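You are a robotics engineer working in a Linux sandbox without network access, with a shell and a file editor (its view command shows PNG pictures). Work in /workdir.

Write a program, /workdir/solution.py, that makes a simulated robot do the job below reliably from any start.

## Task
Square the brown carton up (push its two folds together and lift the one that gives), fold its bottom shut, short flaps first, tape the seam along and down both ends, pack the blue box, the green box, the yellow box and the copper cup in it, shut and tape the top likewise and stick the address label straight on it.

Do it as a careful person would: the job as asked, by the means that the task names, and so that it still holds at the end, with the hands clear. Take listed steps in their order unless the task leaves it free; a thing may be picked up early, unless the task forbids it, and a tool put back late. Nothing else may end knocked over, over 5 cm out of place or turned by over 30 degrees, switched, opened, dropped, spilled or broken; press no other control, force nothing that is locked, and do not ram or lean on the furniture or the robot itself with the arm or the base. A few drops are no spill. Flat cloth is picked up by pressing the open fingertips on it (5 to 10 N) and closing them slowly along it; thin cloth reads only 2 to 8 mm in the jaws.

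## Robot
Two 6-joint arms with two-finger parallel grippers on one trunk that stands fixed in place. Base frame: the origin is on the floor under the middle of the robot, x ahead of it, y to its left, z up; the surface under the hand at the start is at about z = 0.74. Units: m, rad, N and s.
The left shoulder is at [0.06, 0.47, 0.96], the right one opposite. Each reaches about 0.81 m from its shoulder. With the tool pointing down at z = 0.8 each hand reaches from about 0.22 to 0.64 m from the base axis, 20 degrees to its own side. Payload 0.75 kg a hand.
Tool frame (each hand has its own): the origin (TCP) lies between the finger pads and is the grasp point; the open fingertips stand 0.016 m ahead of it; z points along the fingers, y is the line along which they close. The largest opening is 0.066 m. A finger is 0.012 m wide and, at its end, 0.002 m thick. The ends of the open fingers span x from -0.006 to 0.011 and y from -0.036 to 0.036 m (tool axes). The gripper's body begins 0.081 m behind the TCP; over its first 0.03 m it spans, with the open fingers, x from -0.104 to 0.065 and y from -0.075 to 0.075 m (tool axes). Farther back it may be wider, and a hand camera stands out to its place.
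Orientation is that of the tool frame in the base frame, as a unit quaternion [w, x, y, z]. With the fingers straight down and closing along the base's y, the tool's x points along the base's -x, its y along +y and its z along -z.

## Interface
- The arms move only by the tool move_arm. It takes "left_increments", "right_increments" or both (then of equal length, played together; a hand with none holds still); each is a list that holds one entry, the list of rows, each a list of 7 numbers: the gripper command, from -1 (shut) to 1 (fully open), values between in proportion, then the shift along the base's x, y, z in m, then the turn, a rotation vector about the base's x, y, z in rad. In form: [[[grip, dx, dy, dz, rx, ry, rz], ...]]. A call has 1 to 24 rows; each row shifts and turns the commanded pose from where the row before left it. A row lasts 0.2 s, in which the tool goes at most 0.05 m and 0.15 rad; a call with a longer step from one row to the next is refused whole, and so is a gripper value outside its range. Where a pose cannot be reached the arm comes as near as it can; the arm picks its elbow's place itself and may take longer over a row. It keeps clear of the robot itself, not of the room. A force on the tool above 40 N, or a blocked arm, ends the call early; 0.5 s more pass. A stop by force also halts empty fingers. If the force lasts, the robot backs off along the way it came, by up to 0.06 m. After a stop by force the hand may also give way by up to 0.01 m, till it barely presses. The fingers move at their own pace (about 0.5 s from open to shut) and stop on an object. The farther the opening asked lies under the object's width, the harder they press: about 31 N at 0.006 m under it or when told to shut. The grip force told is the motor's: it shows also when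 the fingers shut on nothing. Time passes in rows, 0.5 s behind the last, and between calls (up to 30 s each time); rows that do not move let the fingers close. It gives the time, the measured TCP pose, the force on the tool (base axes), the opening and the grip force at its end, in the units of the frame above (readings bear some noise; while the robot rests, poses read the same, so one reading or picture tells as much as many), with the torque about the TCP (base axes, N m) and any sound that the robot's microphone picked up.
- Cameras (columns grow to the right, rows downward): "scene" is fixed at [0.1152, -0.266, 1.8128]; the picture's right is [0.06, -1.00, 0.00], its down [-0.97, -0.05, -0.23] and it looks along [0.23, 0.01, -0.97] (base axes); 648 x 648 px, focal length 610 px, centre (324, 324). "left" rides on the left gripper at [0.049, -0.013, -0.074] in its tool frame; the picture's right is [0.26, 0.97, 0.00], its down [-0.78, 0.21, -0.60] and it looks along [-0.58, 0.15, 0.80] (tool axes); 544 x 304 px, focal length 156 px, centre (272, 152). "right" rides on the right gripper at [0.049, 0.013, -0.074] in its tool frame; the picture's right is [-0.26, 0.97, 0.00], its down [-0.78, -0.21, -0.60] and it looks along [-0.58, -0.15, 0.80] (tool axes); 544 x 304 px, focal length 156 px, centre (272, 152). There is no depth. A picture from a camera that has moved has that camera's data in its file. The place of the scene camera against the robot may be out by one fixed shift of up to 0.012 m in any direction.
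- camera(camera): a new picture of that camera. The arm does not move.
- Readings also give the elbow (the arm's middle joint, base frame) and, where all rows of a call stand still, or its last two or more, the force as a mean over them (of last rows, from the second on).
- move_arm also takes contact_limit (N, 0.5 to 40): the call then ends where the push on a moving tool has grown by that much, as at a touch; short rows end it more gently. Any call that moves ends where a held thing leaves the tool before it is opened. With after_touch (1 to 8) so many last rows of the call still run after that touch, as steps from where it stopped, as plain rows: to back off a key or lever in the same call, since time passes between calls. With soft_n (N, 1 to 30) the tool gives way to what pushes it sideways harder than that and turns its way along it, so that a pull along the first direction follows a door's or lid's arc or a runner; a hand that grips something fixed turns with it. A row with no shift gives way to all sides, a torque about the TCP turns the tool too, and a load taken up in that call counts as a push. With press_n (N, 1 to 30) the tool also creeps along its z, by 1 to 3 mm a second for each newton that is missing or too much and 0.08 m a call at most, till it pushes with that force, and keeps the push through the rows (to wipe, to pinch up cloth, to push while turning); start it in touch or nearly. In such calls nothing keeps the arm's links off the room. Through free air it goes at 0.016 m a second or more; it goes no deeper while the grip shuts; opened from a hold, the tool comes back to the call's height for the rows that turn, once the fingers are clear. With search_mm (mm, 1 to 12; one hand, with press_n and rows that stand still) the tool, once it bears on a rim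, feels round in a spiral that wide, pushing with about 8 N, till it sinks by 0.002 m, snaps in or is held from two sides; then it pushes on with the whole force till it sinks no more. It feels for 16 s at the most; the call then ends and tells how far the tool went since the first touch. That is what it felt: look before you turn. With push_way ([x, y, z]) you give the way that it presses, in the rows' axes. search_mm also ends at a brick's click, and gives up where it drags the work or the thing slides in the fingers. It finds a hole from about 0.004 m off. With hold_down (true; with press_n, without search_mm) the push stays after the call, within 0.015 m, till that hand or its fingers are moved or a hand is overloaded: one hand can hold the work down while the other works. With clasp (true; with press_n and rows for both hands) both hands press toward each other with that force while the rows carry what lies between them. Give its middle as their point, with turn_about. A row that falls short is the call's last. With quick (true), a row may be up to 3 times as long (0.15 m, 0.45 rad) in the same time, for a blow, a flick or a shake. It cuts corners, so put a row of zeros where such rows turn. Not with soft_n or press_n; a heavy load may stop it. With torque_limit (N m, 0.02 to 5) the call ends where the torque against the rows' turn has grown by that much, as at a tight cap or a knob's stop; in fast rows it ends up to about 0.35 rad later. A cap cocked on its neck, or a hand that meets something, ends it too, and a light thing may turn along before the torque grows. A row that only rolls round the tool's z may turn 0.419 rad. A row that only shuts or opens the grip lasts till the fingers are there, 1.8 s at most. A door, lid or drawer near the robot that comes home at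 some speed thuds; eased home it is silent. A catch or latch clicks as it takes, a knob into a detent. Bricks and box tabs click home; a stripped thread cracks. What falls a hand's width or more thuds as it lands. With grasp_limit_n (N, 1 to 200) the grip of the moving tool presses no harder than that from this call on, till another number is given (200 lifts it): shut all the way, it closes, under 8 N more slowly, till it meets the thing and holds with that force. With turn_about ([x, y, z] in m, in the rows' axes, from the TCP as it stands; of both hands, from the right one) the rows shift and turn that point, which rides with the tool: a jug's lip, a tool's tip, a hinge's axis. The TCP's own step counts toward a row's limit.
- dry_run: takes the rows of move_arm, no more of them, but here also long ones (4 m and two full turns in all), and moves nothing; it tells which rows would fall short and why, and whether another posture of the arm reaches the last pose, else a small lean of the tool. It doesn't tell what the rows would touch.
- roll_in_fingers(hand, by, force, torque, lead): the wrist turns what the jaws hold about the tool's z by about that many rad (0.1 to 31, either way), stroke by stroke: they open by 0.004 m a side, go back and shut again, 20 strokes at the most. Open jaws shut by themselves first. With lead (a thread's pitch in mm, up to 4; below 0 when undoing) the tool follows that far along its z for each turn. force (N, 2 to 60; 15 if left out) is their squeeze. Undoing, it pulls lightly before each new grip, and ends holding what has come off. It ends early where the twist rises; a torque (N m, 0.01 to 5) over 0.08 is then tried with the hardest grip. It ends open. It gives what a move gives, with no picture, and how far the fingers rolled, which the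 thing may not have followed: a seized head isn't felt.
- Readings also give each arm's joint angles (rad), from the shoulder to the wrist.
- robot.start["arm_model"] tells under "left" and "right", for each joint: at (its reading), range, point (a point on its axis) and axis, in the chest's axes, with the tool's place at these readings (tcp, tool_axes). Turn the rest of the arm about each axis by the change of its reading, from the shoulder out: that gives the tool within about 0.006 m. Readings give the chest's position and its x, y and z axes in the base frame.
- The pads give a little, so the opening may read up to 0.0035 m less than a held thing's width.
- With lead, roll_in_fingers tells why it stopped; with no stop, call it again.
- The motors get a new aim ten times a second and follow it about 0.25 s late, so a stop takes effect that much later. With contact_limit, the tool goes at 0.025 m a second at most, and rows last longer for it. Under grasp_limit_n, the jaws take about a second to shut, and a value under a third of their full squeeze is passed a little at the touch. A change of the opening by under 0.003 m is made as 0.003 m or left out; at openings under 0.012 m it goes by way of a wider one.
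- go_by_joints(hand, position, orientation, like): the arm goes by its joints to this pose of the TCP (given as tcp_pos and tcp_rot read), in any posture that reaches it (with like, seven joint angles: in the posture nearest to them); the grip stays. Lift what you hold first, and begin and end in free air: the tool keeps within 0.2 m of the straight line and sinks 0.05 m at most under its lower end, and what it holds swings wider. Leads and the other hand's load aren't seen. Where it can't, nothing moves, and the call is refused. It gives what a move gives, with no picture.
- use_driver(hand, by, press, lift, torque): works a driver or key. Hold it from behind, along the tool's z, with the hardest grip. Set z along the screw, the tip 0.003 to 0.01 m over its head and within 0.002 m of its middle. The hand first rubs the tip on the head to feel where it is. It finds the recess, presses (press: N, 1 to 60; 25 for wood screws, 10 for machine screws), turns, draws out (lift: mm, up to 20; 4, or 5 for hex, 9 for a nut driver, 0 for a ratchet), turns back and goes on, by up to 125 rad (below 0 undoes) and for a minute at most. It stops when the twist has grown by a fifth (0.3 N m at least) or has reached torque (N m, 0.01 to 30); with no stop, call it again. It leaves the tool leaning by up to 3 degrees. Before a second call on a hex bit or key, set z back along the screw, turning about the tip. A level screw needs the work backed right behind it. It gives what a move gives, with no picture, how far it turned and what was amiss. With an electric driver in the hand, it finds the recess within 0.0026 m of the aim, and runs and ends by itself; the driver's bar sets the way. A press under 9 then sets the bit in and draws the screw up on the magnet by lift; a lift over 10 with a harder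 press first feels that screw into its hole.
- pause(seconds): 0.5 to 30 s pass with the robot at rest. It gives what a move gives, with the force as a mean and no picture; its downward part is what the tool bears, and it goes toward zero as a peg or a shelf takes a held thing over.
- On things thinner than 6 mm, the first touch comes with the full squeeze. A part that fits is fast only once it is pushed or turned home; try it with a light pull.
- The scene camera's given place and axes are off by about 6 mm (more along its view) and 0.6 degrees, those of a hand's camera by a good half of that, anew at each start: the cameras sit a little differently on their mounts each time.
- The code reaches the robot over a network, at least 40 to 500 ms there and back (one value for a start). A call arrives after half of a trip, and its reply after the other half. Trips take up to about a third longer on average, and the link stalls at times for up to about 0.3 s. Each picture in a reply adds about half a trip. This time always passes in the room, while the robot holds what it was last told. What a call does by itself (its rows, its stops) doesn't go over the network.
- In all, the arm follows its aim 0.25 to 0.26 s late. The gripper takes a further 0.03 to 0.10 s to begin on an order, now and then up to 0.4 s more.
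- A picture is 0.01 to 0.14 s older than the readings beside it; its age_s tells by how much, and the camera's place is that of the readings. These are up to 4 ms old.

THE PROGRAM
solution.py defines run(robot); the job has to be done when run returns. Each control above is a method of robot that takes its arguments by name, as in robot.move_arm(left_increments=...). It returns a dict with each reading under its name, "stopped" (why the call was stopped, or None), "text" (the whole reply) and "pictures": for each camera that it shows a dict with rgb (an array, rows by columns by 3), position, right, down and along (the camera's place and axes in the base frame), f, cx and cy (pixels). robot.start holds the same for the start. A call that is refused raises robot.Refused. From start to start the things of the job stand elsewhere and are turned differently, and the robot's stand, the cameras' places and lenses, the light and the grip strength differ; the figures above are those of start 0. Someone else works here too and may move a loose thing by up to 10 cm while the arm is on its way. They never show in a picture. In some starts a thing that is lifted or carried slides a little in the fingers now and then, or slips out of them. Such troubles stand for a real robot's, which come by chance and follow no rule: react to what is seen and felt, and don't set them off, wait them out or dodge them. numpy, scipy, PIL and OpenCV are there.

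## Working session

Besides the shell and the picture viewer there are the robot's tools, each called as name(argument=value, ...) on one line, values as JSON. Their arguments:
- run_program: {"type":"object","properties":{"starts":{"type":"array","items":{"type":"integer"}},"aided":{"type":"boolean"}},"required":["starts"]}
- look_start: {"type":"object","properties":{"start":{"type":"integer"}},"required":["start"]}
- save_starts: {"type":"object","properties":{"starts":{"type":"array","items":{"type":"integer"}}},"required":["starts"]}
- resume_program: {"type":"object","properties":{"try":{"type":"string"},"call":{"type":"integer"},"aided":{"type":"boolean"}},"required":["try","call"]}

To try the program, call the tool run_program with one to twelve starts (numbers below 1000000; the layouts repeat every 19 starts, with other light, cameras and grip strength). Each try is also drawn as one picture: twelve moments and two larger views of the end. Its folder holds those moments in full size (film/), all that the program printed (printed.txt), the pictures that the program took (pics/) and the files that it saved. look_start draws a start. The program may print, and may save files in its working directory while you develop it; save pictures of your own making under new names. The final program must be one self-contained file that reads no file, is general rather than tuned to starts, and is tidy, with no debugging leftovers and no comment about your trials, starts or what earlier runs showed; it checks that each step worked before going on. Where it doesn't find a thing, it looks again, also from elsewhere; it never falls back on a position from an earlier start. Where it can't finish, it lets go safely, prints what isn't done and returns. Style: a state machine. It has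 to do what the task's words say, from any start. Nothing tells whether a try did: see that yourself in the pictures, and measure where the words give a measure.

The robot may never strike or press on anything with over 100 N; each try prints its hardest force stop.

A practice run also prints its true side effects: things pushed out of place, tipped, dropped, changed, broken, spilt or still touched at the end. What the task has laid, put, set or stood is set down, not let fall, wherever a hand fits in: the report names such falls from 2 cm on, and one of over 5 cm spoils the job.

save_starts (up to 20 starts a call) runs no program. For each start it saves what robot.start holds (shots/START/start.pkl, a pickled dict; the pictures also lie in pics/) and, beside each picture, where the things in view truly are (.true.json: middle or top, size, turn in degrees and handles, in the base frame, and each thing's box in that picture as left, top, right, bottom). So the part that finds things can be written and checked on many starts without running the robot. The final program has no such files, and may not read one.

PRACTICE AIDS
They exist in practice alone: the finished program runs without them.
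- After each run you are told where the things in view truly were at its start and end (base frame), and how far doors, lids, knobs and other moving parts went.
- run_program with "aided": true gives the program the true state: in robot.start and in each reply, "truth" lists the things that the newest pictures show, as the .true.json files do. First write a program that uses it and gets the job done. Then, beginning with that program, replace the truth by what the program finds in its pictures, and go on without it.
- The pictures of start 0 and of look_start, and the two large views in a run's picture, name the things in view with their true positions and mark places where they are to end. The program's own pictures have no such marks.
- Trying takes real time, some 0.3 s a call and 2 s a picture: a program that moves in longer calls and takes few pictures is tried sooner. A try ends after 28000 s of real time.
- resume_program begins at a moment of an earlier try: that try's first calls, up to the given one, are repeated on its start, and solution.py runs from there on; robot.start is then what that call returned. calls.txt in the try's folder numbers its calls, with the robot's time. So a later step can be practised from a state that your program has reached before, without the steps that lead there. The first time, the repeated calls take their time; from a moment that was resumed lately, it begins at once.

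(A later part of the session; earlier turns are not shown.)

```bash
cd /workdir; cat src/20_arm.py src/30_body.py
```

```text
# ---------------------------------------------------------------- arms

SIDES = ("left", "right")
FINGERTIP = vec(0.003, 0, 0.016)
FULL_OPENING = 0.066
JOINT_LOW = vec(-3.054, -1.815, 0.035, -3.054, -1.8326, -3.054)
JOINT_HIGH = vec(3.054, 1.2217, 3.1067, 3.054, 2.199, 3.054)
ELBOW, FOREARM, HAND_LENGTH = vec(0.0596, 0, 0.3), 0.3, 0.2
UPPER_ARM, ELBOW_SET = math.hypot(ELBOW[0], ELBOW[2]), math.atan2(ELBOW[0], ELBOW[2])

# The hand as balls (x, y, z, radius) in the tool frame; a finger's y counts from its pad.
FINGER_BALLS = np.array([
    (0, .002, .013, .003), (.007, .002, .013, .003), (-.002, .005, 0, .005), (.009, .005, 0, .005),
    (-.008, .011, -.02, .008), (.012, .011, -.02, .008), (-.014, .017, -.045, .011), (.017, .017, -.045, .011),
    (-.009, .017, -.065, .011), (.009, .017, -.065, .011)])
BODY_BALLS = np.array(
    [(x, y, -.086, .013) for x in (-.009, .009) for y in (-.064, -.042, -.02, 0, .02, .042, .064)]
    + [(.025, y, -.097, .006) for y in (-.07, -.035, .035, .07)]
    + [(-.1, y, -.111, .014) for y in (-.01, .01)] + [(-.079, y, -.122, .015) for y in (-.01, .01)]
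    + [(-.012, 0, -.115, .026), (-.05, 0, -.124, .014), (0, 0, -.15, .033), (0, 0, -.19, .035)])
FINGER_COUNT = 2 * len(FINGER_BALLS)
NO_LOAD = np.zeros((0, 4))
Choice = namedtuple("Choice", "score index poses joints")


def best_of(choices):
    return max(filter(None, choices), key=lambda choice: choice.score, default=None)


def least_score(choices):
    return min(choice.score if choice else -np.inf for choice in choices)


def about(axis, angles):
    """Rotations about the y (1) or z (2) axis."""
    R = np.zeros(np.shape(angles) + (3, 3))
    i, j = (axis + 1) % 3, (axis + 2) % 3
    R[..., axis, axis] = 1
    R[..., i, i] = R[..., j, j] = np.cos(angles)
    R[..., j, i] = np.sin(angles)
    R[..., i, j] = -np.sin(angles)
    return R


class Arm:
    """Kinematics, shape and command state of one arm. Poses are true ones, unless they are called read or told."""

    def __init__(self, side):
        self.side = side
        self.sign = 1 if side == "right" else -1
        self.base = self.read_base = pose((0.06, -0.47 * self.sign, 0.96))
        self.offsets = np.zeros(6)
        self.opening = FULL_OPENING
        self.load, self.held = NO_LOAD, None
        self.read_joints = self.read_pose = self.told = self.aim = None
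        self.lead = np.zeros(6)
        self.width = self.force = self.moment = None

    @property
    def shoulder(self):
        return self.base[:3, 3]

    def chain(self, q):
        """Tool pose and elbow for joint angles (..., 6)."""
        q = np.asarray(q)
        upper = self.base[:3, :3] @ about(2, self.sign * q[..., 0]) @ about(1, q[..., 1])
        fore = upper @ about(1, q[..., 2])
        elbow = self.shoulder + upper @ ELBOW
        T = np.zeros(q.shape[:-1] + (4, 4))
        T[..., :3, :3] = fore @ about(2, self.sign * q[..., 3]) @ about(1, q[..., 4]) @ about(2, self.sign * q[..., 5])
        T[..., :3, 3] = elbow + FOREARM * fore[..., 2] + HAND_LENGTH * T[..., :3, 2]
        T[..., 3, 3] = 1
        return T, elbow

    def forward(self, q):
        return self.chain(q)[0]

    def reading(self, read_joints):
        """The tool pose as the robot reckons it."""
        return self.read_base @ np.linalg.inv(self.base) @ self.forward(read_joints)

    def inverse(self, T, flipped):
        """Joint angles for poses (..., 4, 4) with the wrist bent one way or the other, and the reach to spare."""
        T = np.linalg.inv(self.base) @ T
        wrist = T[..., :3, 3] - HAND_LENGTH * T[..., :3, 2]
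        reach = np.linalg.norm(wrist, axis=-1)
        bend = np.arccos(np.clip((reach ** 2 - UPPER_ARM ** 2 - FOREARM ** 2) / (2 * UPPER_ARM * FOREARM), -1, 1))
        swing = np.arctan2(wrist[..., 1], wrist[..., 0])
        pitch = (np.arctan2(np.hypot(wrist[..., 0], wrist[..., 1]), wrist[..., 2]) - ELBOW_SET
                 - np.arctan2(FOREARM * np.sin(bend), UPPER_ARM + FOREARM * np.cos(bend)))
        M = np.swapaxes(about(2, swing) @ about(1, pitch + bend + ELBOW_SET), -1, -2) @ T[..., :3, :3]
        s = -1 if flipped else 1
        q = np.stack([self.sign * swing, pitch, bend + ELBOW_SET,
                      self.sign * np.arctan2(s * M[..., 1, 2], s * M[..., 0, 2]),
                      s * np.arccos(np.clip(M[..., 2, 2], -1, 1)),
                      self.sign * np.arctan2(s * M[..., 2, 1], -s * M[..., 2, 0])], -1)
        return q, UPPER_ARM + FOREARM - reach

    def follow(self, poses, flipped):
        """Joint paths for pose paths (..., n, 4, 4), and how much room (rad) each keeps to the arm's limits."""
        q, spare = self.inverse(poses, flipped)
        q = np.unwrap(q, axis=-2)
        read = q - self.offsets
        room = np.minimum(np.minimum(read - JOINT_LOW, JOINT_HIGH - read).min(-1), np.abs(read[..., 4]) - 0.15)
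        return q, np.minimum(room, np.minimum(spare - 0.012, 0.45 - spare) * 10).min(-1)

    @property
    def joints(self):
        return self.read_joints + self.offsets

    @property
    def flipped(self):
        return self.read_joints[4] < 0

    def true_pose(self, read_joints, read_pose):
        return self.forward(read_joints + self.offsets) @ np.linalg.inv(self.reading(read_joints)) @ read_pose

    @property
    def pose(self):
        return self.true_pose(self.read_joints, self.read_pose)

    @property
    def tip(self):
        return apply(self.pose, FINGERTIP)

    def as_read(self, poses):
        """The poses to tell the robot so that the tool truly gets to these."""
        q, _ = self.inverse(poses, self.flipped)
        return self.reading(q - self.offsets) @ np.linalg.inv(self.forward(q)) @ poses

    def hand_balls(self, opening=None):
        half = (self.opening if opening is None else opening) / 2
        finger = FINGER_BALLS + vec(0, half, 0, 0)
        camera = [(.052, .013 * self.sign, -.082, .013), (.032, .008 * self.sign, -.085, .006)]
        return np.vstack([finger, finger * vec(1, -1, 1, 1), BODY_BALLS, camera])

    def balls(self, q, opening=None, load=NO_LOAD):
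        """Centres (..., n, 3) and radii (n) of the balls that make up hand, load and links; the fingers come first."""
        T, elbow = self.chain(q)
        hand = np.vstack([self.hand_balls(opening), load])
        centres = hand[:, :3] @ np.swapaxes(T[..., :3, :3], -1, -2) + T[..., None, :3, 3]
        wrist = T[..., :3, 3] - HAND_LENGTH * T[..., :3, 2]
        links = [wrist + (elbow - wrist) * part for part in np.linspace(0.1, 1, 7)]
        links += [elbow + (self.shoulder - elbow) * part for part in (0.25, 0.5)]
        radii = np.concatenate([hand[:, 3], np.linspace(0.036, 0.055, 7), [0.06, 0.06]])
        return np.concatenate([centres, np.stack(links, -2)], -2), radii

    def clearance(self, q, solids, opening=None, load=NO_LOAD):
        """Least distance between the arm at joint angles (..., 6) and the solids or the table; fingers may come closer."""
        centres, radii = self.balls(q, opening, load)
        height = centres[..., 2] - TABLE
        height[..., :FINGER_COUNT] += 0.012
        return (np.minimum(solids.distance(centres), height) - radii).min(-1)

    def boxes(self, q=None, load=None):
        """Boxes round the hand and its links, for the other arm to keep clear of."""
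        T, elbow = self.chain(self.joints if q is None else q)
        wrist = T[:3, 3] - HAND_LENGTH * T[:3, 2]
        half = self.opening / 2
        parts = [(pose((.003, 0, -.003)), (.013, half + .012, .019)), (pose((0, 0, -.048)), (.027, half + .027, .027)),
                 (pose((.005, 0, -.086)), (.026, .075, .014)), (pose((.045, .013 * self.sign, -.082)), (.02, .012, .012)),
                 (pose((-.07, 0, -.117)), (.045, .022, .022)), (pose((0, 0, -.16)), (.033, .033, .06))]
        parts += [(pose(ball[:3]), 0.8 * ball[3] * np.ones(3)) for ball in (self.load if load is None else load)]
        links = [(pose((a + b) / 2, axes(b - a, x=Z + 0.01 * X)), (.04, .05, np.linalg.norm(b - a) / 2 + .02))
                 for a, b in ((wrist, elbow), (elbow, self.shoulder))]
        return placed(T, parts) + links

    def rate(self, paths, solids, opening=None, ways=(False, True), load=NO_LOAD):
        """For pose paths (m, n, 4, 4): scores up to 1 by room in the joints and clearance, and the joint paths."""
        scores, joints = np.full(len(paths), -np.inf), np.zeros(paths.shape[:2] + (6,))
        turned = np.arccos(np.clip(((paths[:, 1:, :3, :3] * paths[:, :-1, :3, :3]).sum((2, 3)) - 1) / 2, -1, 1))
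        for flipped in ways:
            q, room = self.follow(paths, flipped)
            smooth = (np.abs(np.diff(q, axis=1)).max(2) - turned).max(1, initial=0) < 0.6
            able = np.flatnonzero((room > 0.08) & smooth)
            gap = self.clearance(q[able], solids, opening, load).min(1)
            score = np.where(gap > 0.004, np.minimum(np.minimum(room[able] / 0.3, gap / 0.018), 1), -np.inf)
            better = score > scores[able]
            scores[able[better]], joints[able[better]] = score[better], q[able[better]]
        return scores, joints

    def choose(self, paths, costs, solids, opening=None, ways=(False, True), load=NO_LOAD):
        """The path with the best score less cost; None if none will do."""
        paths = np.array(paths)
        scores, joints = self.rate(paths, solids, opening, ways, load)
        i = np.argmax(scores - costs)
        return Choice((scores - costs)[i], i, paths[i], joints[i]) if np.isfinite((scores - costs)[i]) else None

    def hand_gap(self, poses, solids, opening=None):
        """Least distance between the solids and the hand, its fingers' ends left out, at poses (..., 4, 4)."""
        hand = self.hand_balls(opening)
        hand = hand[hand[:, 2] < -0.03]
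        centres = hand[:, :3] @ np.swapaxes(poses[..., :3, :3], -1, -2) + poses[..., None, :3, 3]
        return (solids.distance(centres) - hand[:, 3]).min(-1)

    def route(self, goal, solids):
        """Joint waypoints from here to the goal that keep clear of the solids, or None."""
        start = self.joints
        ends = np.minimum(self.clearance(np.array([start, goal]), solids, load=self.load) - 0.002, 0.025)

        def free(a, b):
            q = np.linspace(a, b, 2 + int(np.abs(b - a).max() / 0.04))
            away = [np.linalg.norm(self.forward(q)[:, :3, 3] - self.forward(end)[:3, 3], axis=1) for end in (start, goal)]
            need = np.minimum(np.minimum(ends[0] + 0.15 * away[0], ends[1] + 0.15 * away[1]), 0.025)
            return (self.clearance(q, solids, load=self.load) >= need).all()

        def raised(q, height):
            return q - vec(0, height / 0.45, 0, 0, 0, 0)

        options = [[goal]] + [[raised(start, a), raised(goal, b), goal]
                              for a, b in ((.08, .08), (.2, .08), (.08, .2), (.2, .2), (.35, .35))]
        chance = np.random.default_rng(0)
        for _ in range(150):
            one, two = (raised(start + (goal - start) * part, chance.uniform(0, 0.3)) + chance.normal(0, 0.25, 6)
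                        for part in (chance.uniform(0, 0.4), chance.uniform(0.6, 1)))
            options.append([one, two, goal])
        for option in options:
            option = [np.clip(q, JOINT_LOW + 0.12, JOINT_HIGH - 0.12) for q in option[:-1]] + [goal]
            if start[4] * goal[4] > 0 and any(q[4] * np.sign(goal[4]) < 0.2 for q in option[:-1]):
                continue
            if all(free(a, b) for a, b in zip([start] + option, option)):
                return option
        return None
# ---------------------------------------------------------------- motion


class Setback(Exception):
    """A step did not go as planned; the state machine looks again and retries."""


class Body:
    """Moves the two arms and corrects for their sag by the readings."""

    def __init__(self, robot):
        self.robot = robot
        self.left, self.right = Arm("left"), Arm("right")
        self.arms = (self.left, self.right)
        self.heard = []
        self.note(robot.start)
        self.rebase(*self.arms)

    def note(self, reply):
        for arm in self.arms:
            if arm.side + "_tcp_pos" not in reply:
                continue
            w, x, y, z = reply[arm.side + "_tcp_rot"]
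            arm.read_pose = pose(reply[arm.side + "_tcp_pos"], Rotation.from_quat([x, y, z, w]).as_matrix())
            arm.read_joints = np.delete(np.array(reply[arm.side + "_joint angles"], float), 2)
            arm.width = reply[arm.side + "_grip_width"]
            arm.force = np.array(reply[arm.side + "_wrist_force"])
            arm.moment = np.array(reply[arm.side + "_moment"])
        for line in reply.get("text", "").splitlines():
            if line.startswith("heard"):
                self.heard += re.findall(r"\w+", line)[1:]

    def call(self, control, **arguments):
        reply = getattr(self.robot, control)(**arguments)
        self.note(reply)
        return reply

    def other(self, arm):
        return self.right if arm is self.left else self.left

    @staticmethod
    def rebase(*arms):
        """Take the measured pose as the one that was asked for."""
        for arm in arms:
            arm.told, arm.aim, arm.lead = arm.read_pose, arm.pose, np.zeros(6)

    @staticmethod
    def row(arm, shift=np.zeros(3), spin=np.zeros(3)):
        return [float(value) for value in (2 * arm.opening / FULL_OPENING - 1, *shift, *spin)]

    def play(self, tracks, **options):
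        """Lead the arms through equally many poses each. False if the robot ended it early."""
        rows = {}
        for arm, poses in tracks.items():
            told = arm.as_read(poses)
            told[:, :3, 3] += arm.lead[:3]
            told[:, :3, :3] = turn(arm.lead[3:]) @ told[:, :3, :3]
            before = np.concatenate([[arm.told], told[:-1]])
            rows[arm] = np.hstack([told[:, :3, 3] - before[:, :3, 3],
                                   turn_of(told[:, :3, :3] @ np.swapaxes(before[:, :3, :3], 1, 2))])
            arm.told, arm.aim = told[-1], poses[-1]
        parts = np.ceil(np.max([np.maximum(np.linalg.norm(r[:, :3], axis=1) / 0.048, np.linalg.norm(r[:, 3:], axis=1) / 0.145)
                                for r in rows.values()], 0) + 1e-9).astype(int)
        rows = {arm: np.repeat(r / parts[:, None], parts, 0) for arm, r in rows.items()}
        for first in range(0, parts.sum(), 24):
            reply = self.call("move_arm", **options, **{
                arm.side + "_increments": [[self.row(arm, r[:3], r[3:]) for r in all_rows[first:first + 24]]]
                for arm, all_rows in rows.items()})
            if reply["stopped"] or "out of reach" in reply["text"]:
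                self.rebase(*tracks)
                return False
        return True

    def move(self, goals, pace=0.02, spin=0.1, fix=0, within=0.001, loose=None, **options):
        """Move arms together through their waypoints, then correct them up to fix times, but not along loose."""
        paths = {arm: [arm.aim] + (list(goal) if isinstance(goal, list) else [goal]) for arm, goal in goals.items()}
        legs = range(len(next(iter(paths.values()))) - 1)
        counts = [max(steps(path[i], path[i + 1], pace, spin) for path in paths.values()) for i in legs]
        tracks = {arm: np.concatenate([between(path[i], path[i + 1], counts[i]) for i in legs])
                  for arm, path in paths.items()}
        if not self.play(tracks, **options):
            return False
        for _ in range(fix):
            off = []
            for arm in goals:
                shift, angle = arm.aim[:3, 3] - arm.pose[:3, 3], turn_of(arm.aim[:3, :3] @ arm.pose[:3, :3].T)
                if loose is not None:
                    shift -= loose * (shift @ loose)
                if np.linalg.norm(shift) > within or np.linalg.norm(angle) > 0.02:
                    arm.lead = arm.lead + np.r_[shift, angle * (np.linalg.norm(angle) > 0.012)]
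                    arm.lead[:3] *= min(1, 0.045 / np.linalg.norm(arm.lead[:3]).clip(1e-9))
                    off.append(arm)
            if off and not self.play({arm: arm.aim[None] for arm in off}):
                return False
        return True

    def go(self, goals, **options):
        """A move that has to run to its end."""
        if not self.move(goals, **options):
            raise Setback("a move was stopped")

    def shift(self, shifts, **options):
        return self.move({arm: moved(arm.aim, shift) for arm, shift in shifts.items()}, **options)

    def grip(self, arm, opening, **options):
        arm.opening = opening
        self.play({arm: np.tile(arm.aim, (3, 1, 1))}, **options)

    def press(self, arm, way, force, goals=(), wait=4, pace=0.003, **options):
        """Push along way with a steady force, for wait rows at rest and then on, across way, through the goals."""
        goals = [moved(goal, way * ((arm.aim - goal)[:3, 3] @ way)) for goal in goals]
        poses = np.concatenate([np.tile(arm.aim, (wait, 1, 1)), densify([arm.aim, *goals], pace, 0.04)[1:]])
        done = self.play({arm: poses}, press_n=force, push_way=[float(value) for value in way], **options)
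        self.rebase(arm)
        return done

    def back_off(self, arm):
        """Draw the hand up and out of whatever it has met."""
        self.rebase(arm)
        self.shift({arm: Z * 0.02 - arm.aim[:3, 2] * 0.005}, pace=0.01)
        self.shift({arm: Z * 0.06 - flat(arm.aim[:3, 2]) * 0.02}, fix=1, within=0.005)

    def reach(self, arm, choice, opening, solids):
        """Go through free air to the first pose of a chosen path."""
        self.grip(arm, opening)
        self.travel(arm, choice.joints[0], solids)
        self.go({arm: choice.poses[0]}, fix=1, within=0.003)

    def travel(self, arm, goal, solids, gently=False):
        """Go through free air to the joint angles goal. Gently, the wrist has to stay bent the same way."""
        route = arm.route(goal, solids + self.other(arm).boxes())
        if route is None:
            raise Setback(f"no free way for the {arm.side} arm")
        for a, b in zip([arm.joints] + route, route):
            if gently:
                self.go({arm: list(arm.forward(np.linspace(a, b, 2 + int(np.abs(b - a).max() / 0.07))[1:]))}, pace=0.03)
                continue
            tool = arm.forward(np.linspace(a, b, 9))[:, :3, 3]
            bow = np.linalg.norm(tool - np.linspace(tool[0], tool[-1], 9), axis=1).max()
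            went = [self.go_by_joints(arm, q) for q in np.linspace(a, b, 2 + int(math.sqrt(bow / 0.02)))[1:]]
            if not went[-1]:
                raise Setback(f"the {arm.side} arm refused a move")

    def go_by_joints(self, arm, q):
        """False if the robot refuses."""
        read = q - arm.offsets
        T = arm.reading(read)
        try:
            reply = self.call("go_by_joints", hand=arm.side, position=T[:3, 3].tolist(),
                              orientation=np.roll(Rotation.from_matrix(T[:3, :3]).as_quat(), 1).tolist(),
                              like=np.insert(read, 2, 0).tolist())
        except self.robot.Refused:
            return False
        arm.told, arm.aim, arm.lead = T, arm.forward(q), np.zeros(6)
        if reply["stopped"]:
            self.rebase(arm)
            raise Setback(f"the {arm.side} arm was stopped on its way")
        return True
```

```bash
cd /workdir; cat dev/virtual.py; cat dev/layouts.py | head -60; cat dev/h.py | head -90
```

```text
"""kinematic run: tools/py dev/virtual.py [-v] seed layouts..."""
from v import *
import job as J, traceback, os
W=None; notes={}; state=''
def note(k,v,text): 
    if v<notes.get((state,k),(0,))[0]: notes[state,k]=(v,text)
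def at(arm,q): arm.read_joints=q; arm.read_pose=arm.told=arm.aim=arm.forward(q); arm.lead=np.zeros(6)
def check(body,qs):
    B={a:a.balls(qs.get(a,a.joints[None]),None,a.load) for a in body.arms}; (A,ra),(C,rc)=B.values()
    note('arms',(np.linalg.norm(A[:,:,None]-C[:,None],axis=3)-ra[:,None]-rc).min()-.004,'')
    for a in qs:
        c,r=a.balls(qs[a]); c,r=c[:,FINGER_COUNT:],r[FINGER_COUNT:]
        for t in W.known(W.carton,a.held and a.held[0]): note(a.side+'/'+t.name,(Solids(t.boxes()).distance(c)-r).min(),'')
        note(a.side+'/plate',(Solids([ROBOT_PLATE]).distance(c)-r).min(),'')
def play(s,tracks,**k):
    qs={}
    for a,P in tracks.items():
        q,room=a.follow(np.concatenate([[a.pose],P]),a.flipped); qs[a]=q[1:]; note(a.side+'/limit',room+.1,'')
        if room<-.12: s.rebase(*tracks); return False
    check(s,qs)
    for a in qs: at(a,qs[a][-1]); a.width=.003
    s.n+=1; return True
def gbj(s,a,q): check(s,{a:np.linspace(a.joints,q,8)}); at(a,q); s.n+=1; return True
def drift(mm_,dg):
    c=W.carton; c.T=moved(swung(c.T,c.T[:3,3],Z*rad(rng.normal(*dg))),flat(rng.normal(0,mm_/1000,3))) if SEED else c.T
def after(name,fn,owner=J):
    f=getattr(owner,name); setattr(owner,name,lambda *a,**k:(f(*a,**k),fn(*a))[0])
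Body.play=play; Body.go_by_joints=gbj; Body.call=lambda s,*a,**k:setattr(s,'heard',['rip'])
Bench.refresh=Bench.fit_flaps=lambda s:s.park(); Bench.look=Bench.glance=Bench.confirm=lambda *a:None; Bench.locate=Bench.refine=lambda *a:True
J.check_hold=lambda *a:None; J.holds_gun=lambda a:W.gun.T is None or state=='fetch_gun'; Strip.rips=lambda s:setattr(s.body,'heard',['rip','snap']) or 1
J.seam_is_taped=lambda *a:True; J.tape_shows=lambda *a:np.ones(26); J.watch_label=lambda b,g:g; J.is_packed=lambda *a:True
def wg(b,g=()): b.gun.hold=gun_in_hand(GUN_SWING); b.body.right.load=gun_balls(b.gun.hold); return b.gun.hold
J.watch_gun=wg
after('raise_walls',lambda *a:(setattr(W.carton,'angle',rad(92)),drift(8,(0,3))))
for n,d in dict(slide=(3,(0,2)),pinch_and_lead=(3,(0,2)),clasp_and_lead=(8,(0,3)),fold_short_flaps=(3,(0,1))).items(): after(n,lambda *a,d=d:drift(*d))
after('up_the_wall',lambda s:drift(8,(6,3)),Strip)
acts=[]
for n,k in dict(slide='s',raise_walls='W',pinch_and_lead='p',clasp_and_lead='C',fold_short_flaps='S',fold_long_flaps='L',lay_gun='T',lay_label='A').items(): after(n,lambda *a,k=k:acts.append(k))
after('take',lambda b,a,i,*r:acts.append(f'({a.side[0]}{i.name[0]})'))
def go(s,seed,verbose=False):
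    global W,state,rng,SEED; SEED=seed; rng=np.random.default_rng(seed*100+s); notes.clear(); acts.clear()
    W=pickle.load(open('/workdir/dev/layouts.pkl','rb'))[s]; j=Job.__new__(Job); j.body,j.bench=W.body,W; j.begin(); W.body.n=0
    for a in W.body.arms: a.offsets=rng.normal(0,1,6)*JOINT_SPREAD*.7*(seed>0); at(a,HOME); a.read_base=a.base; a.read_pose=a.reading(HOME); W.body.rebase(a)
    state='square'; t=time.time(); sb=[]
    for k in range(70):
        if state=='done' or len(sb)>1: break
        c=W.carton; pickle.dump(j,open(f'/tmp/vj_{s}_{k}.pkl','wb'))
        if verbose: print(k,state,mm(c.T[:2,3]),'%.0f'%deg(bearing(c.T[:3,0])),c.way[0],''.join(acts[-3:]),'%.0fs'%(time.time()-t),flush=True)
        try: state=getattr(j,state)()
        except Setback as e: sb.append(f'{k} {state}: {e} @{traceback.extract_tb(e.__traceback__)[-1].name}'); state=j.recover(state); break
        except Exception as e: sb.append(f'{k} {state}: {traceback.format_exc()[-300:]}'); break
    print(s,state=='done' and 'OK' or 'FAIL',''.join(acts),'%.0fs'%(time.time()-t),*sb,*[f'[{a}:{b} {v*1000:.0f}]' for (a,b),(v,_) in notes.items()],flush=True)
def at(arm,q): arm.read_joints=q-arm.offsets; arm.read_pose=arm.told=arm.reading(arm.read_joints); arm.aim=arm.pose; arm.lead=np.zeros(6)
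if __name__=='__main__':
    a=[x for x in sys.argv[1:] if x!='-v']
    for s in a[1:]: go(int(s),int(a[0]),'-v' in sys.argv)
from v import *
import json,glob
EDGE={1:.23,2:.235,7:.225,14:.24,16:.28}
def truth_of(s):
    Tt={}
    for f in glob.glob(f'/workdir/shots/{s}/pics/*.true.json'):
        j=json.load(open(f))
        for t in (j if isinstance(j,list) else j['things']): Tt[t['name']]=t
    for f in glob.glob('/workdir/runs/*/ck_s.pkl')+glob.glob('/workdir/runs/079*/data.pkl'):
        if int(f.split('start')[1].split('/')[0])%19==s:
            d=pickle.load(open(f,'rb')); Tt.update(d['truth'] if isinstance(d,dict) else d[2])
    return Tt
class Fake:
    def __init__(s,start): s.start=start
def bench(s):
    Tt=truth_of(s); b=Body(Fake(pickle.load(open(f'/workdir/shots/{s}/start.pkl','rb')))); w=Bench(b); w.unknown=[]; w.near_edge=EDGE.get(s,.2)
    w.area=(GRID[...,0]>w.near_edge-.02)&(GRID[...,0]<.75)&(GRID[...,1]<.45)
    for a in b.arms: a.read_joints=HOME.copy(); a.read_pose=a.reading(HOME); b.rebase(a)
    if 'brown carton' not in Tt:
        f=Tt.get('brown carton left top flap') or Tt['brown carton back top flap']; yaw=bearing(-vec(*f['axis'])) if f['axis'][1]>0 else bearing(vec(*f['axis']))
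        Tt['brown carton']=dict(centre=list(vec(*Tt['brown carton left wall']['centre'])+heading(yaw)*.035),yaw=deg(yaw))
    miss=[n for n in('red tape gun','label feeder','leaflet') if n not in Tt]
    for n in miss: Tt[n]=dict(centre=[.45,-.9 if 'gun' in n else .9,0],yaw=0)
    w.carton,w.items,w.feeder,w.gun=true_things(Tt); t=Tt['leaflet']; LT=planar(*t['centre'][:2],rad(t['yaw']+90))@pose(X*-.0965)
    b.note(b.robot.start); V=[View(w.cameras[a],b.robot.start['pictures'][w.cameras[a].name],[ROBOT_PLATE]+[x for o in b.arms if o is not a for x in o.boxes()]) for a in(None,*b.arms)]
    w.find_table(V[0]); ok=w.search(w.leaflet,V[0]); msg=f"{s} edge {w.near_edge:.3f} leaflet {ok and mm(w.leaflet.T[:2,3])} true {mm(LT[:2,3])}"
    if 'leaflet' not in miss: w.leaflet.T=LT
    for n,t in(('red tape gun',w.gun),('label feeder',w.feeder)):
        if n in miss: t.T=None; r=[v.search(t,t.guesses(.4,-.5 if 'gun' in n else .2),w.area,[]) for v in V[:1]]; msg+=f' {n} {r[0]:.2f} {mm(t.T[:2,3])}'
    if s in(8,10,15,17,18): w.gun.T=w.gun.at(*{8:(.43,-.48),10:(.43,-.47),15:(.41,-.47),17:(.46,-.51),18:(.5,-.5)}[s],0)
    w.leaflet.T=planar(*w.leaflet.T[:2,3],0)
    print(msg[:0],end=''); b.robot=None
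    for a in b.arms: a.read_joints=HOME.copy(); a.read_pose=a.reading(HOME); b.rebase(a)
    return w
def plot(w,extra=(),sc=420):
    im=np.full((int(.7*sc),int(1.25*sc),3),235,np.uint8); px=lambda P:np.int32(np.stack([(.48-P[:,1])*sc,(.82-P[:,0])*sc],1))
    cv2.line(im,*map(tuple,px(np.array([[w.near_edge,1],[w.near_edge,-1]]))),(0,0,0))
    for t,c in [(t,{'g':(0,160,0),'y':(220,200,0),'b':(0,60,220),'co':(200,90,30),'ca':(170,130,80),'t':(220,0,0)}.get(t.name[0] if t.name[0]!='c' else t.name[:2],(70,70,70))) for t in w.known()]:
        for B in t.boxes(): cv2.fillConvexPoly(im,cv2.convexHull(px(corners([B]))),c)
    for B,c in extra: cv2.polylines(im,[cv2.convexHull(px(corners([B])))],True,c)
    return im
if __name__=='__main__':
    W=[bench(s) for s in range(19)]; pickle.dump(W,open('/workdir/dev/layouts.pkl','wb'))
    Image.fromarray(mont([plot(w,sc=310) for w in W],4)).save('/workdir/view/a.png')
from job import *
import job as J, pickle, time
from PIL import Image
np.set_printoptions(precision=4,suppress=True,linewidth=200)
LOG=open('log.txt','w')
def log(*a): print(*a,file=LOG,flush=True)
def mm(v): return ','.join(f'{x*1000:.0f}' for x in np.ravel(v))
def ff(v): return ','.join(f'{x:.0f}' for x in v)
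class Spy:
    def __init__(s,robot,n=0): s.r=robot; s.n=n; s.truth={}; s.start=robot.start; s.Refused=robot.Refused; s.take(robot.start)
    def take(s,r):
        for t in r.get('truth') or []: s.truth[t['name']]=t
    def __getattr__(s,name):
        def f(**k):
            try: r=getattr(s.r,name)(**k)
            except s.Refused as e: log('  refused',s.n,name,str(e)[:90]); raise
            s.n+=1; s.take(r); s.last=r
            if r.get('stopped') or 'out of reach' in r['text']: log('  !',s.n,name,(r.get('stopped') or '')[:90],[l[:170] for l in r['text'].split('\n') if 'out of reach' in l])
            if 'heard' in r['text']: log('   ',s.n,[l for l in r['text'].split('\n') if 'heard' in l])
            return r
        return f
def shot(b,name=None,cam='scene'):
    b.robot.truth={k:v for k,v in b.robot.truth.items() if not k.startswith('brown')}
    r=b.call('camera',camera=cam); P=r['pictures'][cam]
    if name: Image.fromarray(P['rgb']).save(f'p_{name}.png'); pickle.dump(dict(P=P,truth=r.get('truth'),q={a.side:a.read_joints for a in b.arms},w={a.side:a.width for a in b.arms}),open(f'p_{name}.pkl','wb'))
    return P
def cent(b,tag=''):
    log(b.robot.n,tag,' '.join(f"{''.join(w[0] if w!='back' else 'k' for w in n.split()[2:]) or 'c'}({mm(t['centre'])})"+(f"={t['now']:.0f}" if 'now' in t else f"y{t['yaw']:.0f}t{t['tilt']}") for n,t in sorted(b.robot.truth.items()) if 'carton' in n and 'centre' in t))
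def things(b,tag=''):
    log(b.robot.n,tag,' '.join(f"{n.split()[0]}({mm(t['centre'])})y{t['yaw']:.0f}t{t['tilt']}" for n,t in sorted(b.robot.truth.items()) if n.split()[0] in('blue','green','yellow','copper','address')))
def st(b,a,tag=''): log(b.robot.n,tag,a.side[0],'p',mm(a.pose[:3,3]),'e',mm(a.pose[:3,3]-a.aim[:3,3]),'lead',mm(a.lead[:3]),'F',ff(a.force),'w',mm([a.width]))
def ck(b,name,**extra):
    r=b.robot; b.robot=None; pickle.dump((b,r.n,r.truth,extra),open(f'ck_{name}.pkl','wb')); b.robot=r; log('CK',name,r.n)
def load(robot,f):
    b,n,truth,extra=pickle.load(open('/workdir/runs/'+f,'rb')); b.robot=Spy(robot,n); b.robot.truth=truth; return b,extra
def tbox(b,*names):
    return [(planar(*t['centre'][:2],rad(t['yaw']),t['centre'][2]),np.array(t['size'])/2) for n,t in b.robot.truth.items() if n in names]
ITEMS=('blue box','green box','yellow box','copper cup')
def true_carton(b,T):
    """shift/turn the expected pose T onto the truth (front wall or other walls)"""
    Tt=b.robot.truth; W={k:vec(*Tt['brown carton '+k+' wall']['centre']) for k in('left','right','back') if 'brown carton '+k+' wall' in Tt}
    if 'brown carton' in Tt: W['front']=vec(*Tt['brown carton']['centre']); yaw=rad(Tt['brown carton']['yaw'])
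    else: yaw=bearing(W['right']-W['left'])
    T=planar(0,0,wrap(yaw-bearing(T[:3,0]),math.pi),0)@T; out=[]
    for k,c in W.items():
        offs=[s*T[:3,0]*.112 for s in(1,-1)] if k in('left','right') else [s*T[:3,1]*.0765 for s in(1,-1)]
        out.append([c-o for o in offs])
    best=min(itertools.product(*out),key=lambda cs:np.std(cs,0).sum()); T[:3,3]=np.mean(best,0); return T
def trace(b,fn):
    """call fn after every Body.move"""
    m=Body.move
    def move(s,*a,**k):
        r=m(s,*a,**k); fn(); return r
    Body.move=move; return lambda:setattr(Body,'move',m)
FURNITURE=[ROBOT_PLATE]
def terr(w):
    Tt=w.body.robot.truth; out=[]
    for t in w.known():
        n={'carton':'brown carton','tape gun':'red tape gun'}.get(t.name,t.name)
        if n not in Tt: continue
        T=t.T@t.wall(True,-1) if t is w.carton else t.T@pose(X*.0965) if n=='leaflet' else t.T
        out.append(f"{t.name[:4]}({mm(T[:2,3]-Tt[n]['centre'][:2])};{deg(wrap(bearing(t.T[:3,0])-rad(Tt[n]['yaw']+(90 if n in('label feeder','leaflet') else 0)),math.pi)):.0f})")
    return ' '.join(out)
def save(w,name,**extra):
    b=w.body; r=b.robot; b.robot=None; pickle.dump((w,r.n,r.truth,extra),open(f'ck_{name}.pkl','wb')); b.robot=r; log('CK',name,r.n)
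def restore(robot,f):
    w,n,truth,extra=pickle.load(open('/workdir/runs/'+f,'rb')); w.body.robot=Spy(robot,n); w.body.robot.truth=truth; return w,extra
def overlay(w,view,name,things=None,scale=2):
    from v import draw
    Image.fromarray(draw(view,things or w.known(),scale)).save(f'p_{name}.png')

import traceback
def jsave(j,name,state):
    b=j.body; r=b.robot; b.robot=None; pickle.dump((j,r.n,r.truth,state),open(f'ck_{name}.pkl','wb')); b.robot=r
def jload(robot,run,n):
    import glob
    j,n,truth,state=pickle.load(open(glob.glob(f'/workdir/runs/{run}*/ck_{n}.pkl')[0],'rb')); j.body.robot=Spy(robot,n); j.body.robot.truth=truth; patch(j); return j,state
def status(j):
    w=j.bench; C=w.carton; Tt=j.body.robot.truth
    if C.T is None: return ''
    a=[t['now'] for n,t in Tt.items() if n.startswith('brown') and n.endswith('wall') and 'now' in t]
    fl=lambda d:','.join(f'{deg(v):.0f}' for v in d.values())
    tf=' '.join(''.join(x[0] if x!='back' else 'k' for x in n.split()[2:4])+f"{t['now']:.0f}" for n,t in sorted(Tt.items()) if n.startswith('brown') and n.endswith('flap') and abs(t.get('now',0))>4)
    return f"C({mm(C.T[:2,3])}) y{deg(bearing(C.T[:3,0])):.0f} r{deg(math.atan2(C.T[2,1],C.T[2,2])):.0f} a{deg(C.angle):.0f}/{a and round(a[0])} s{fl(C.short)} l{fl(C.long)} [{tf}] err {terr(w).split()[0]}"
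def drive(j,state,until,limit=14,setbacks=3,pics=False):
    w=j.bench; ref=Bench.refresh
    def refresh(s,*a,**k):
        try: v=ref(s,*a,**k)
        finally: log('   ',j.body.robot.n,'seen',status(j))
        if pics: overlay(w,v,str(j.body.robot.n))
```

```bash
cd /workdir; cat src/65_taping.py; sed -n 90,130p dev/h.py
```

```text
# ---------------------------------------------------------------- taping

GUN_GRIP = pose((-0.092, HANDLE[1], 0), axes(-Z, x=X))
GUN_NOSE = vec(0.1535, 0, -0.029)
GUN_OPENING, BRACE_OPENING = 0.05, 0.03
# The gun swings nose down between the fingers, by this much when it is right for taping.
GUN_SWING = rad(46)
GUN_BALLS = np.array([(x, HANDLE[1], 0, 0.016) for x in (-0.14, -0.11, -0.08, -0.05)]
                     + [(*ROLL + heading(angle) * 0.026, 0.034) for angle in rad(range(0, 360, 45))]
                     + [(0.11, -0.03, 0, 0.03)] + [(*ROLLER + Z * z, 0.015) for z in (-0.015, 0.015)])
# Places of the roller: along the seam, over it, and how far the gun leans the way it goes.
WALL_LEAN, END_LEAN, TAB = -25, 72, 0.04
ON_WALL, ON_TOP = HALF_LENGTH + 0.012, CARD / 2 + 0.012
UP_THE_WALL = [(ON_WALL + 0.015, 0.05, -10), (ON_WALL + 0.006, -TAB - 0.008, WALL_LEAN), (ON_WALL, -TAB - 0.008, WALL_LEAN),
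               (ON_WALL, -0.008, WALL_LEAN)]
ONTO_THE_TOP = [(ON_WALL + 0.006, 0.035, -22), (0.098, ON_TOP + 0.01, -5)]
ALONG_THE_TOP = [(along, ON_TOP, -5) for along in (0.065, 0.015, -0.025, -0.06, -0.1)]
DOWN_THE_WALL = [(-0.11, 0.035, 20), (-ON_WALL - 0.01, 0.028, END_LEAN), (-ON_WALL - 0.012, 0, END_LEAN),
                 (-ON_WALL - 0.007, -0.012, END_LEAN), (-ON_WALL, -TAB, END_LEAN)]
CUT_OFF = [(-ON_WALL - 0.025, -0.035, 45), (-ON_WALL - 0.045, 0.055, 20), (-0.1, 0.08, 0)]


def gun_in_hand(swing):
    return pose(X * 0.01, turn(-Y * swing)) @ np.linalg.inv(GUN_GRIP)


ANY_HOLD = [gun_in_hand(swing) for swing in rad(range(30, 111, 10))]


def gun_balls(hold):
    return np.column_stack([apply(hold, GUN_BALLS[:, :3]), GUN_BALLS[:, 3]])


def roller_pose(frame, hold, along, height, lean):
    """The tool pose that has the roller at a place in the seam's frame."""
    R = turn(-Y * rad(lean)) @ axes(-Y, x=-Z)
    return frame @ pose(vec(along, 0, height) - R @ ROLLER, R) @ np.linalg.inv(hold)


def plan_gun(arm, gun, solids):
    """How the hand takes the gun by its handle and raises it, its nose on the table till it hangs."""
    paths, costs = [], []
    for skew, share in itertools.product(rad([0, 5, -5, 10, -10, 15, -15]), (0, 0.2, 0.4, 0.7)):
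        T = swung(gun.T, apply(gun.T, GUN_GRIP[:3, 3]), Z * skew)
        path = [moved(T @ GUN_GRIP, Z * 0.07)]
        for rise in rad([0, 5, 15, 30, 44]):
            tool = swung(T @ GUN_GRIP, apply(T, GUN_NOSE), T[:3, 1] * rise)
            path.append(swung(tool, tool[:3, 3], -T[:3, 1] * rise * (1 + share)))
        paths.append(path + [moved(path[-1], Z * 0.13 - T[:3, 0] * 0.02)])
        costs.append(2 * abs(skew) + 0.3 * share)
    return arm.choose(paths, np.array(costs), solids, GUN_OPENING, ways=(False,))


def plan_taping(body, carton, solids, lenient=False):
    """The way of the gun, and how the left hand braces the carton from the side while the gun passes."""
    frame, hold, paths, costs = carton.seam_frame, gun_in_hand(GUN_SWING), [], []
    path = [roller_pose(frame, hold, *place) for place in UP_THE_WALL + ONTO_THE_TOP + ALONG_THE_TOP + DOWN_THE_WALL + CUT_OFF]
    taping = body.right.choose([path], 0, solids, 2 * HANDLE_HALF[1], ways=(False,), load=gun_balls(hold))
    if taping is None and not lenient:
        return {body.right: None}
    passing = Solids(box for q in body.right.inverse(np.array(path[8:]), False)[0] for box in body.right.boxes(q, gun_balls(hold)))
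    for along, skew, tilt in itertools.product((-0.06, -0.035, -0.01), rad([-45, -55, -65]), rad([55, 68])):
        down = frame @ tips_at(vec(along, 0.06, 0.006), leaning(heading(skew), tilt))
        paths.append([moved(down, Z * 0.04), down])
        costs.append(0.2 * (tilt - rad(55)) + 2 * abs(along + 0.035))
    return {body.right: taping, body.left: body.left.choose(paths, np.array(costs), solids + passing.boxes, BRACE_OPENING)}


def swing_of(hold):
    return math.atan2(hold[2, 0], hold[0, 0])


def holds_gun(arm):
    return abs(arm.width - 2 * HANDLE_HALF[1]) < 0.005


def watch_gun(bench, guesses=()):
    """How the gun sits in the right hand, as its camera shows."""
    arm, gun, fits = bench.body.right, Gun(), []
    if not holds_gun(arm):
        raise Setback("the tape gun is not between the fingers")
    view = bench.look(arm)
    for guess in list(guesses) or [bench.gun.hold]:
        gun.T = arm.pose @ guess
        adjust([view], [gun], [pose_knob(gun, "T", arm.pose, (0.008, 0.002, 0.008, 0.05, 0.15, 0.05))], reaches=(16, 8, 4, 3))
        fits.append((view.agreement(gun, [])[0], np.linalg.inv(arm.pose) @ gun.T))
    share, hold = max(fits, key=lambda fit: fit[0])
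    if share < 0.4:
        raise Setback("the tape gun is not seen in the hand")
    bench.gun.hold, arm.load = hold, gun_balls(hold)
    return hold


def take_gun(bench):
    body, arm, gun = bench.body, bench.body.right, bench.gun
    for looked in (False, True):
        choice = plan_gun(arm, gun, bench.solids(gun))
        if choice is None:
            raise Setback("the tape gun is out of reach")
        body.reach(arm, choice, GUN_OPENING, bench.solids())
        if not looked and not bench.locate(gun, bench.look(arm)):
            raise Setback("the tape gun is not where it was")
    body.go({arm: moved(choice.poses[1], Z * 0.035)}, fix=2, within=0.002)
    body.go({arm: choice.poses[1]}, pace=0.012, fix=2, within=0.002)
    body.grip(arm, 0)
    if not holds_gun(arm):
        raise Setback("the tape gun is not between the fingers")
    gun.home, gun.T, arm.load = gun.T if gun.home is None else gun.home, None, gun_balls(gun_in_hand(rad(75)))
    body.go({arm: list(choice.poses[2:])}, pace=0.015)
    watch_gun(bench, ANY_HOLD)


def set_swing(bench):
    """Tilt the hand till the gun's weight has turned it between the fingers to the angle for taping."""
    body, arm = bench.body, bench.body.right

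    def tilted(tilt):
        R = leaning(heading(rad(-22)), tilt)
        return pose(vec(0.29, -0.56, 1.33) + R[:, 2] * HAND_LENGTH, R)

    body.travel(arm, arm.inverse(tilted(rad(20)), False)[0], bench.solids(), gently=True)
    hold, held_by_friction = watch_gun(bench, ANY_HOLD), rad(20)
    for _ in range(6):
        side = np.sign(swing_of(hold) - GUN_SWING)
        if abs(swing_of(hold) - GUN_SWING) < rad(4):
            break
        body.go({arm: tilted(min(SQUARE - GUN_SWING + side * held_by_friction, rad(86)))}, spin=0.05, fix=1, within=0.01)
        hold = watch_gun(bench, [swung(hold, X * 0.01, Y * side * slip) for slip in rad(range(0, 51, 10))])
        held_by_friction += np.clip(side * (swing_of(hold) - GUN_SWING), 0, rad(10))
    body.go({arm: tilted(SQUARE - swing_of(hold))}, spin=0.05)


def lay_gun(bench):
    """Lay the gun back where it was."""
    body, arm, gun = bench.body, bench.body.right, Gun()
    gun.T = bench.gun.home
    choice = plan_gun(arm, gun, bench.solids())
    if choice is None:
        raise Setback("the tape gun's place is out of reach")
    body.travel(arm, choice.joints[-1], bench.solids(), gently=True)
    for T in choice.poses[:0:-1]:
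        body.move({arm: T}, pace=0.012, fix=1, within=0.004)
    bench.gun.T, arm.load = gun.T, NO_LOAD
    body.grip(arm, GUN_OPENING)
    body.go({arm: choice.poses[0]}, fix=1, within=0.005)


def tape_shows(view, carton, line):
    """For the points of a line in the seam's frame, whether the stronger colour of the tape is seen there."""
    points = line + np.array([-0.055, -0.008, 0.008, 0.055])[:, None, None] * Y
    colour = sample(view.hsv[..., 1], view.project(apply(carton.seam_frame, points)))
    return colour[1:3].mean(0) > np.median(colour[[0, 3]]) + 0.06


def seam_is_taped(view, carton):
    return carton.shut and tape_shows(view, carton, np.linspace((-0.104, 0, 0), (0.104, 0, 0), 27)).mean() > 0.9


def tab_length(bench, arm):
    """How far the tape reaches down the end wall that is on the side of this arm."""
    frame, end = bench.carton.seam_frame, X * arm.sign
    view = bench.peek(arm, apply(frame, end * HALF_LENGTH - Z * 0.03), frame[:3, :3] @ end)
    bench.park(arm)
    depths = np.arange(0.008, 0.06, 0.002)
    return depths[0] + 0.002 * np.count_nonzero(tape_shows(view, bench.carton, end * HALF_LENGTH - depths[:, None] * Z))


class Strip:
    """One strip of tape, up one end wall, along the seam and down the other, laid while the left hand holds the flaps.
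    The tape sticks where the roller presses, which is heard as a rip; between two such places it may span 5 cm."""

    def __init__(self, bench):
        self.bench, self.body, self.arm = bench, bench.body, bench.body.right
        self.frame = self.roller = None

    def look(self):
        """Find the carton, and the gun in the hand, anew: both give way under the roller's push."""
        self.bench.glance()
        self.frame = self.bench.carton.seam_frame
        self.roller = apply(np.linalg.inv(self.frame) @ self.arm.pose @ watch_gun(self.bench), ROLLER)

    def at(self, *places):
        return [roller_pose(self.frame, self.bench.gun.hold, *place) for place in places]

    def rips(self):
        heard, self.body.heard = self.body.heard, []
        if "snap" in heard:
            raise Setback("the tape has parted")
        return heard.count("rip")

    def roll(self, way, force, places, last=False):
        for i, T in enumerate(self.at(*places)):
            if not self.body.press(self.arm, way, force, [T], wait=2 if i else 8, hold_down=True):
                raise Setback("the tape gun met something")
        if not (self.body.heard[:1] == ["rip"] if last else self.rips()):
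            raise Setback("the tape does not run")

    def up_the_wall(self):
        """The gun is too springy sideways to be pushed on the wall by a shift; the hand twists it on."""
        body, arm = self.body, self.arm
        body.travel(arm, arm.inverse(self.at(UP_THE_WALL[0])[0], False)[0], self.bench.solids(), gently=True)
        self.look()
        body.go({arm: self.at(UP_THE_WALL[1])}, pace=0.01, fix=2, within=0.002)
        body.heard, twist = [], rad(9)
        for T in self.at(*UP_THE_WALL[2:]):
            while True:
                body.go({arm: swung(T, T[:3, 3], self.frame[:3, 1] * twist)}, pace=0.004, spin=0.03)
                body.call("pause", seconds=0.5)
                twist += rad(1.5)
                if self.rips():
                    break
                if twist > rad(20):
                    raise Setback("the tape does not take")
        body.go({arm: self.at(ONTO_THE_TOP[0])}, pace=0.004, spin=0.04, fix=1, within=0.004)

    def along_the_top(self):
        body, arm, left = self.body, self.arm, self.body.left
        self.look()
        body.go({arm: self.at(ONTO_THE_TOP[1])}, pace=0.005, spin=0.05, fix=2, within=0.002)
        self.roll(-Z, 10, ALONG_THE_TOP[:1])
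        self.look()
        self.roll(-Z, 10, ALONG_THE_TOP[1:2])
        brace = plan_taping(body, self.bench.carton, self.bench.solids(self.bench.carton), lenient=True)[left]
        if brace is None:
            raise Setback("the left hand cannot brace the carton")
        body.go({left: moved(left.aim, Z * 0.05)}, pace=0.01)
        left.opening = BRACE_OPENING
        body.go({left: brace.poses[0]}, fix=1, within=0.003)
        body.go({left: brace.poses[1]}, pace=0.01, fix=2, within=0.002)
        body.press(left, -Z, HOLDING_DOWN, wait=10, hold_down=True)
        for places in ALONG_THE_TOP[2:4], ALONG_THE_TOP[4:]:
            self.look()
            self.roll(-Z, 10, places)

    def down_the_wall(self):
        body, arm = self.body, self.arm
        body.go({arm: moved(arm.aim, Z * 0.025)}, pace=0.008)
        body.go({arm: self.at(*DOWN_THE_WALL[:2])}, pace=0.006, spin=0.05, fix=1, within=0.003)
        self.look()
        for T in self.at(*DOWN_THE_WALL[2:4]):
            body.go({arm: T}, pace=0.006, fix=2, within=0.002)
        self.rips()
        self.roll(self.frame[:3, 0], 8, DOWN_THE_WALL[4:], last=True)

    def cut(self):
        """Draw the gun away till the tape parts on its blade."""
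        body, arm = self.body, self.arm
        body.go({arm: self.at(*CUT_OFF[:2])}, pace=0.006, spin=0.05)
        body.go({body.left: moved(body.left.aim, Z * 0.05)}, pace=0.01)
        body.go({arm: self.at(CUT_OFF[2])}, spin=0.06)
        if "snap" not in body.heard:
            raise Setback("the tape is not cut")
        if pics: overlay(w,v,str(j.body.robot.n))
        return v
    Bench.refresh=refresh
    for k in range(limit):
        n=j.body.robot.n; jsave(j,n,state)
        if state in until or not state: break
        log(n,state); t0=time.process_time()
        try: state=getattr(j,state)()
        except Setback as e:
            log('  SETBACK',j.body.robot.n,e,[f.name for f in traceback.extract_tb(e.__traceback__)][1:]); shot(j.body,f'sb{j.body.robot.n}'); setbacks-=1
            if setbacks<=0: break
            try: state=j.recover(state)
            except Setback as e: log('  recover failed',e)
        except Exception: log(traceback.format_exc()[-900:]); break
    n=j.body.robot.n; jsave(j,n,state); log(n,'END',state,terr(w)); Bench.refresh=ref
def walls(b,tag=''):
    T=b.robot.truth; out=[]
    for n,k in(('brown carton','f'),('brown carton left wall','l'),('brown carton right wall','r'),('brown carton back wall','k')):
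        if n in T: out.append(f"{k}({mm(T[n]['centre'])})"+(f"={T[n]['now']:.0f}" if 'now' in T[n] else f"y{T[n]['yaw']:.0f}t{T[n]['tilt']}"))
    log(b.robot.n,tag,' '.join(out))
def watch_log():
    wg=J.watch_gun
    def watch(bench,*g):
        h=wg(bench,*g); a=bench.body.right; t=bench.body.robot.truth.get('red tape gun'); T=a.pose@h; G=np.linalg.inv(bench.carton.seam_frame)@T
        log('   gun',bench.body.robot.n,'swing %.0f'%deg(swing_of(h)),'rv',ff(deg(turn_of(h[:3,:3]@gun_in_hand(swing_of(h))[:3,:3].T))),'roller',mm(apply(G,ROLLER)),'err',mm(T[:3,3]-t['centre']) if t else None,'w',mm([a.width]))
        return h
    J.watch_gun=watch

def patch(j):
    for k,v in dict(strips=0,steps_done=1).items(): vars(j).setdefault(k,v)
    for a in j.body.arms: vars(a).setdefault('held',None)
    vars(j.bench).setdefault('label',Thing("label",2*LABEL_HALF,WHITE))

def tab_log():
    ts=J.tape_shows
    def shows(view,carton,line):
        r=ts(view,carton,line); k=len([f for f in __import__('os').listdir('.') if f.startswith('p_tab')]); log('   tape',k,view.camera.name,''.join('#' if x else '.' for x in r))
        if view.camera.arm:
            P=np.array([[(line[0][0],a,-d) for a in np.arange(-.08,.08,.001)] for d in np.arange(-.01,.11,.001)])
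            im=(sample(view.rgb,view.project(apply(carton.seam_frame,P)))*330).clip(0,255).astype(np.uint8); im[10::10,:6]=255; Image.fromarray(im).save(f'p_tab{k}.png')
        return r
```

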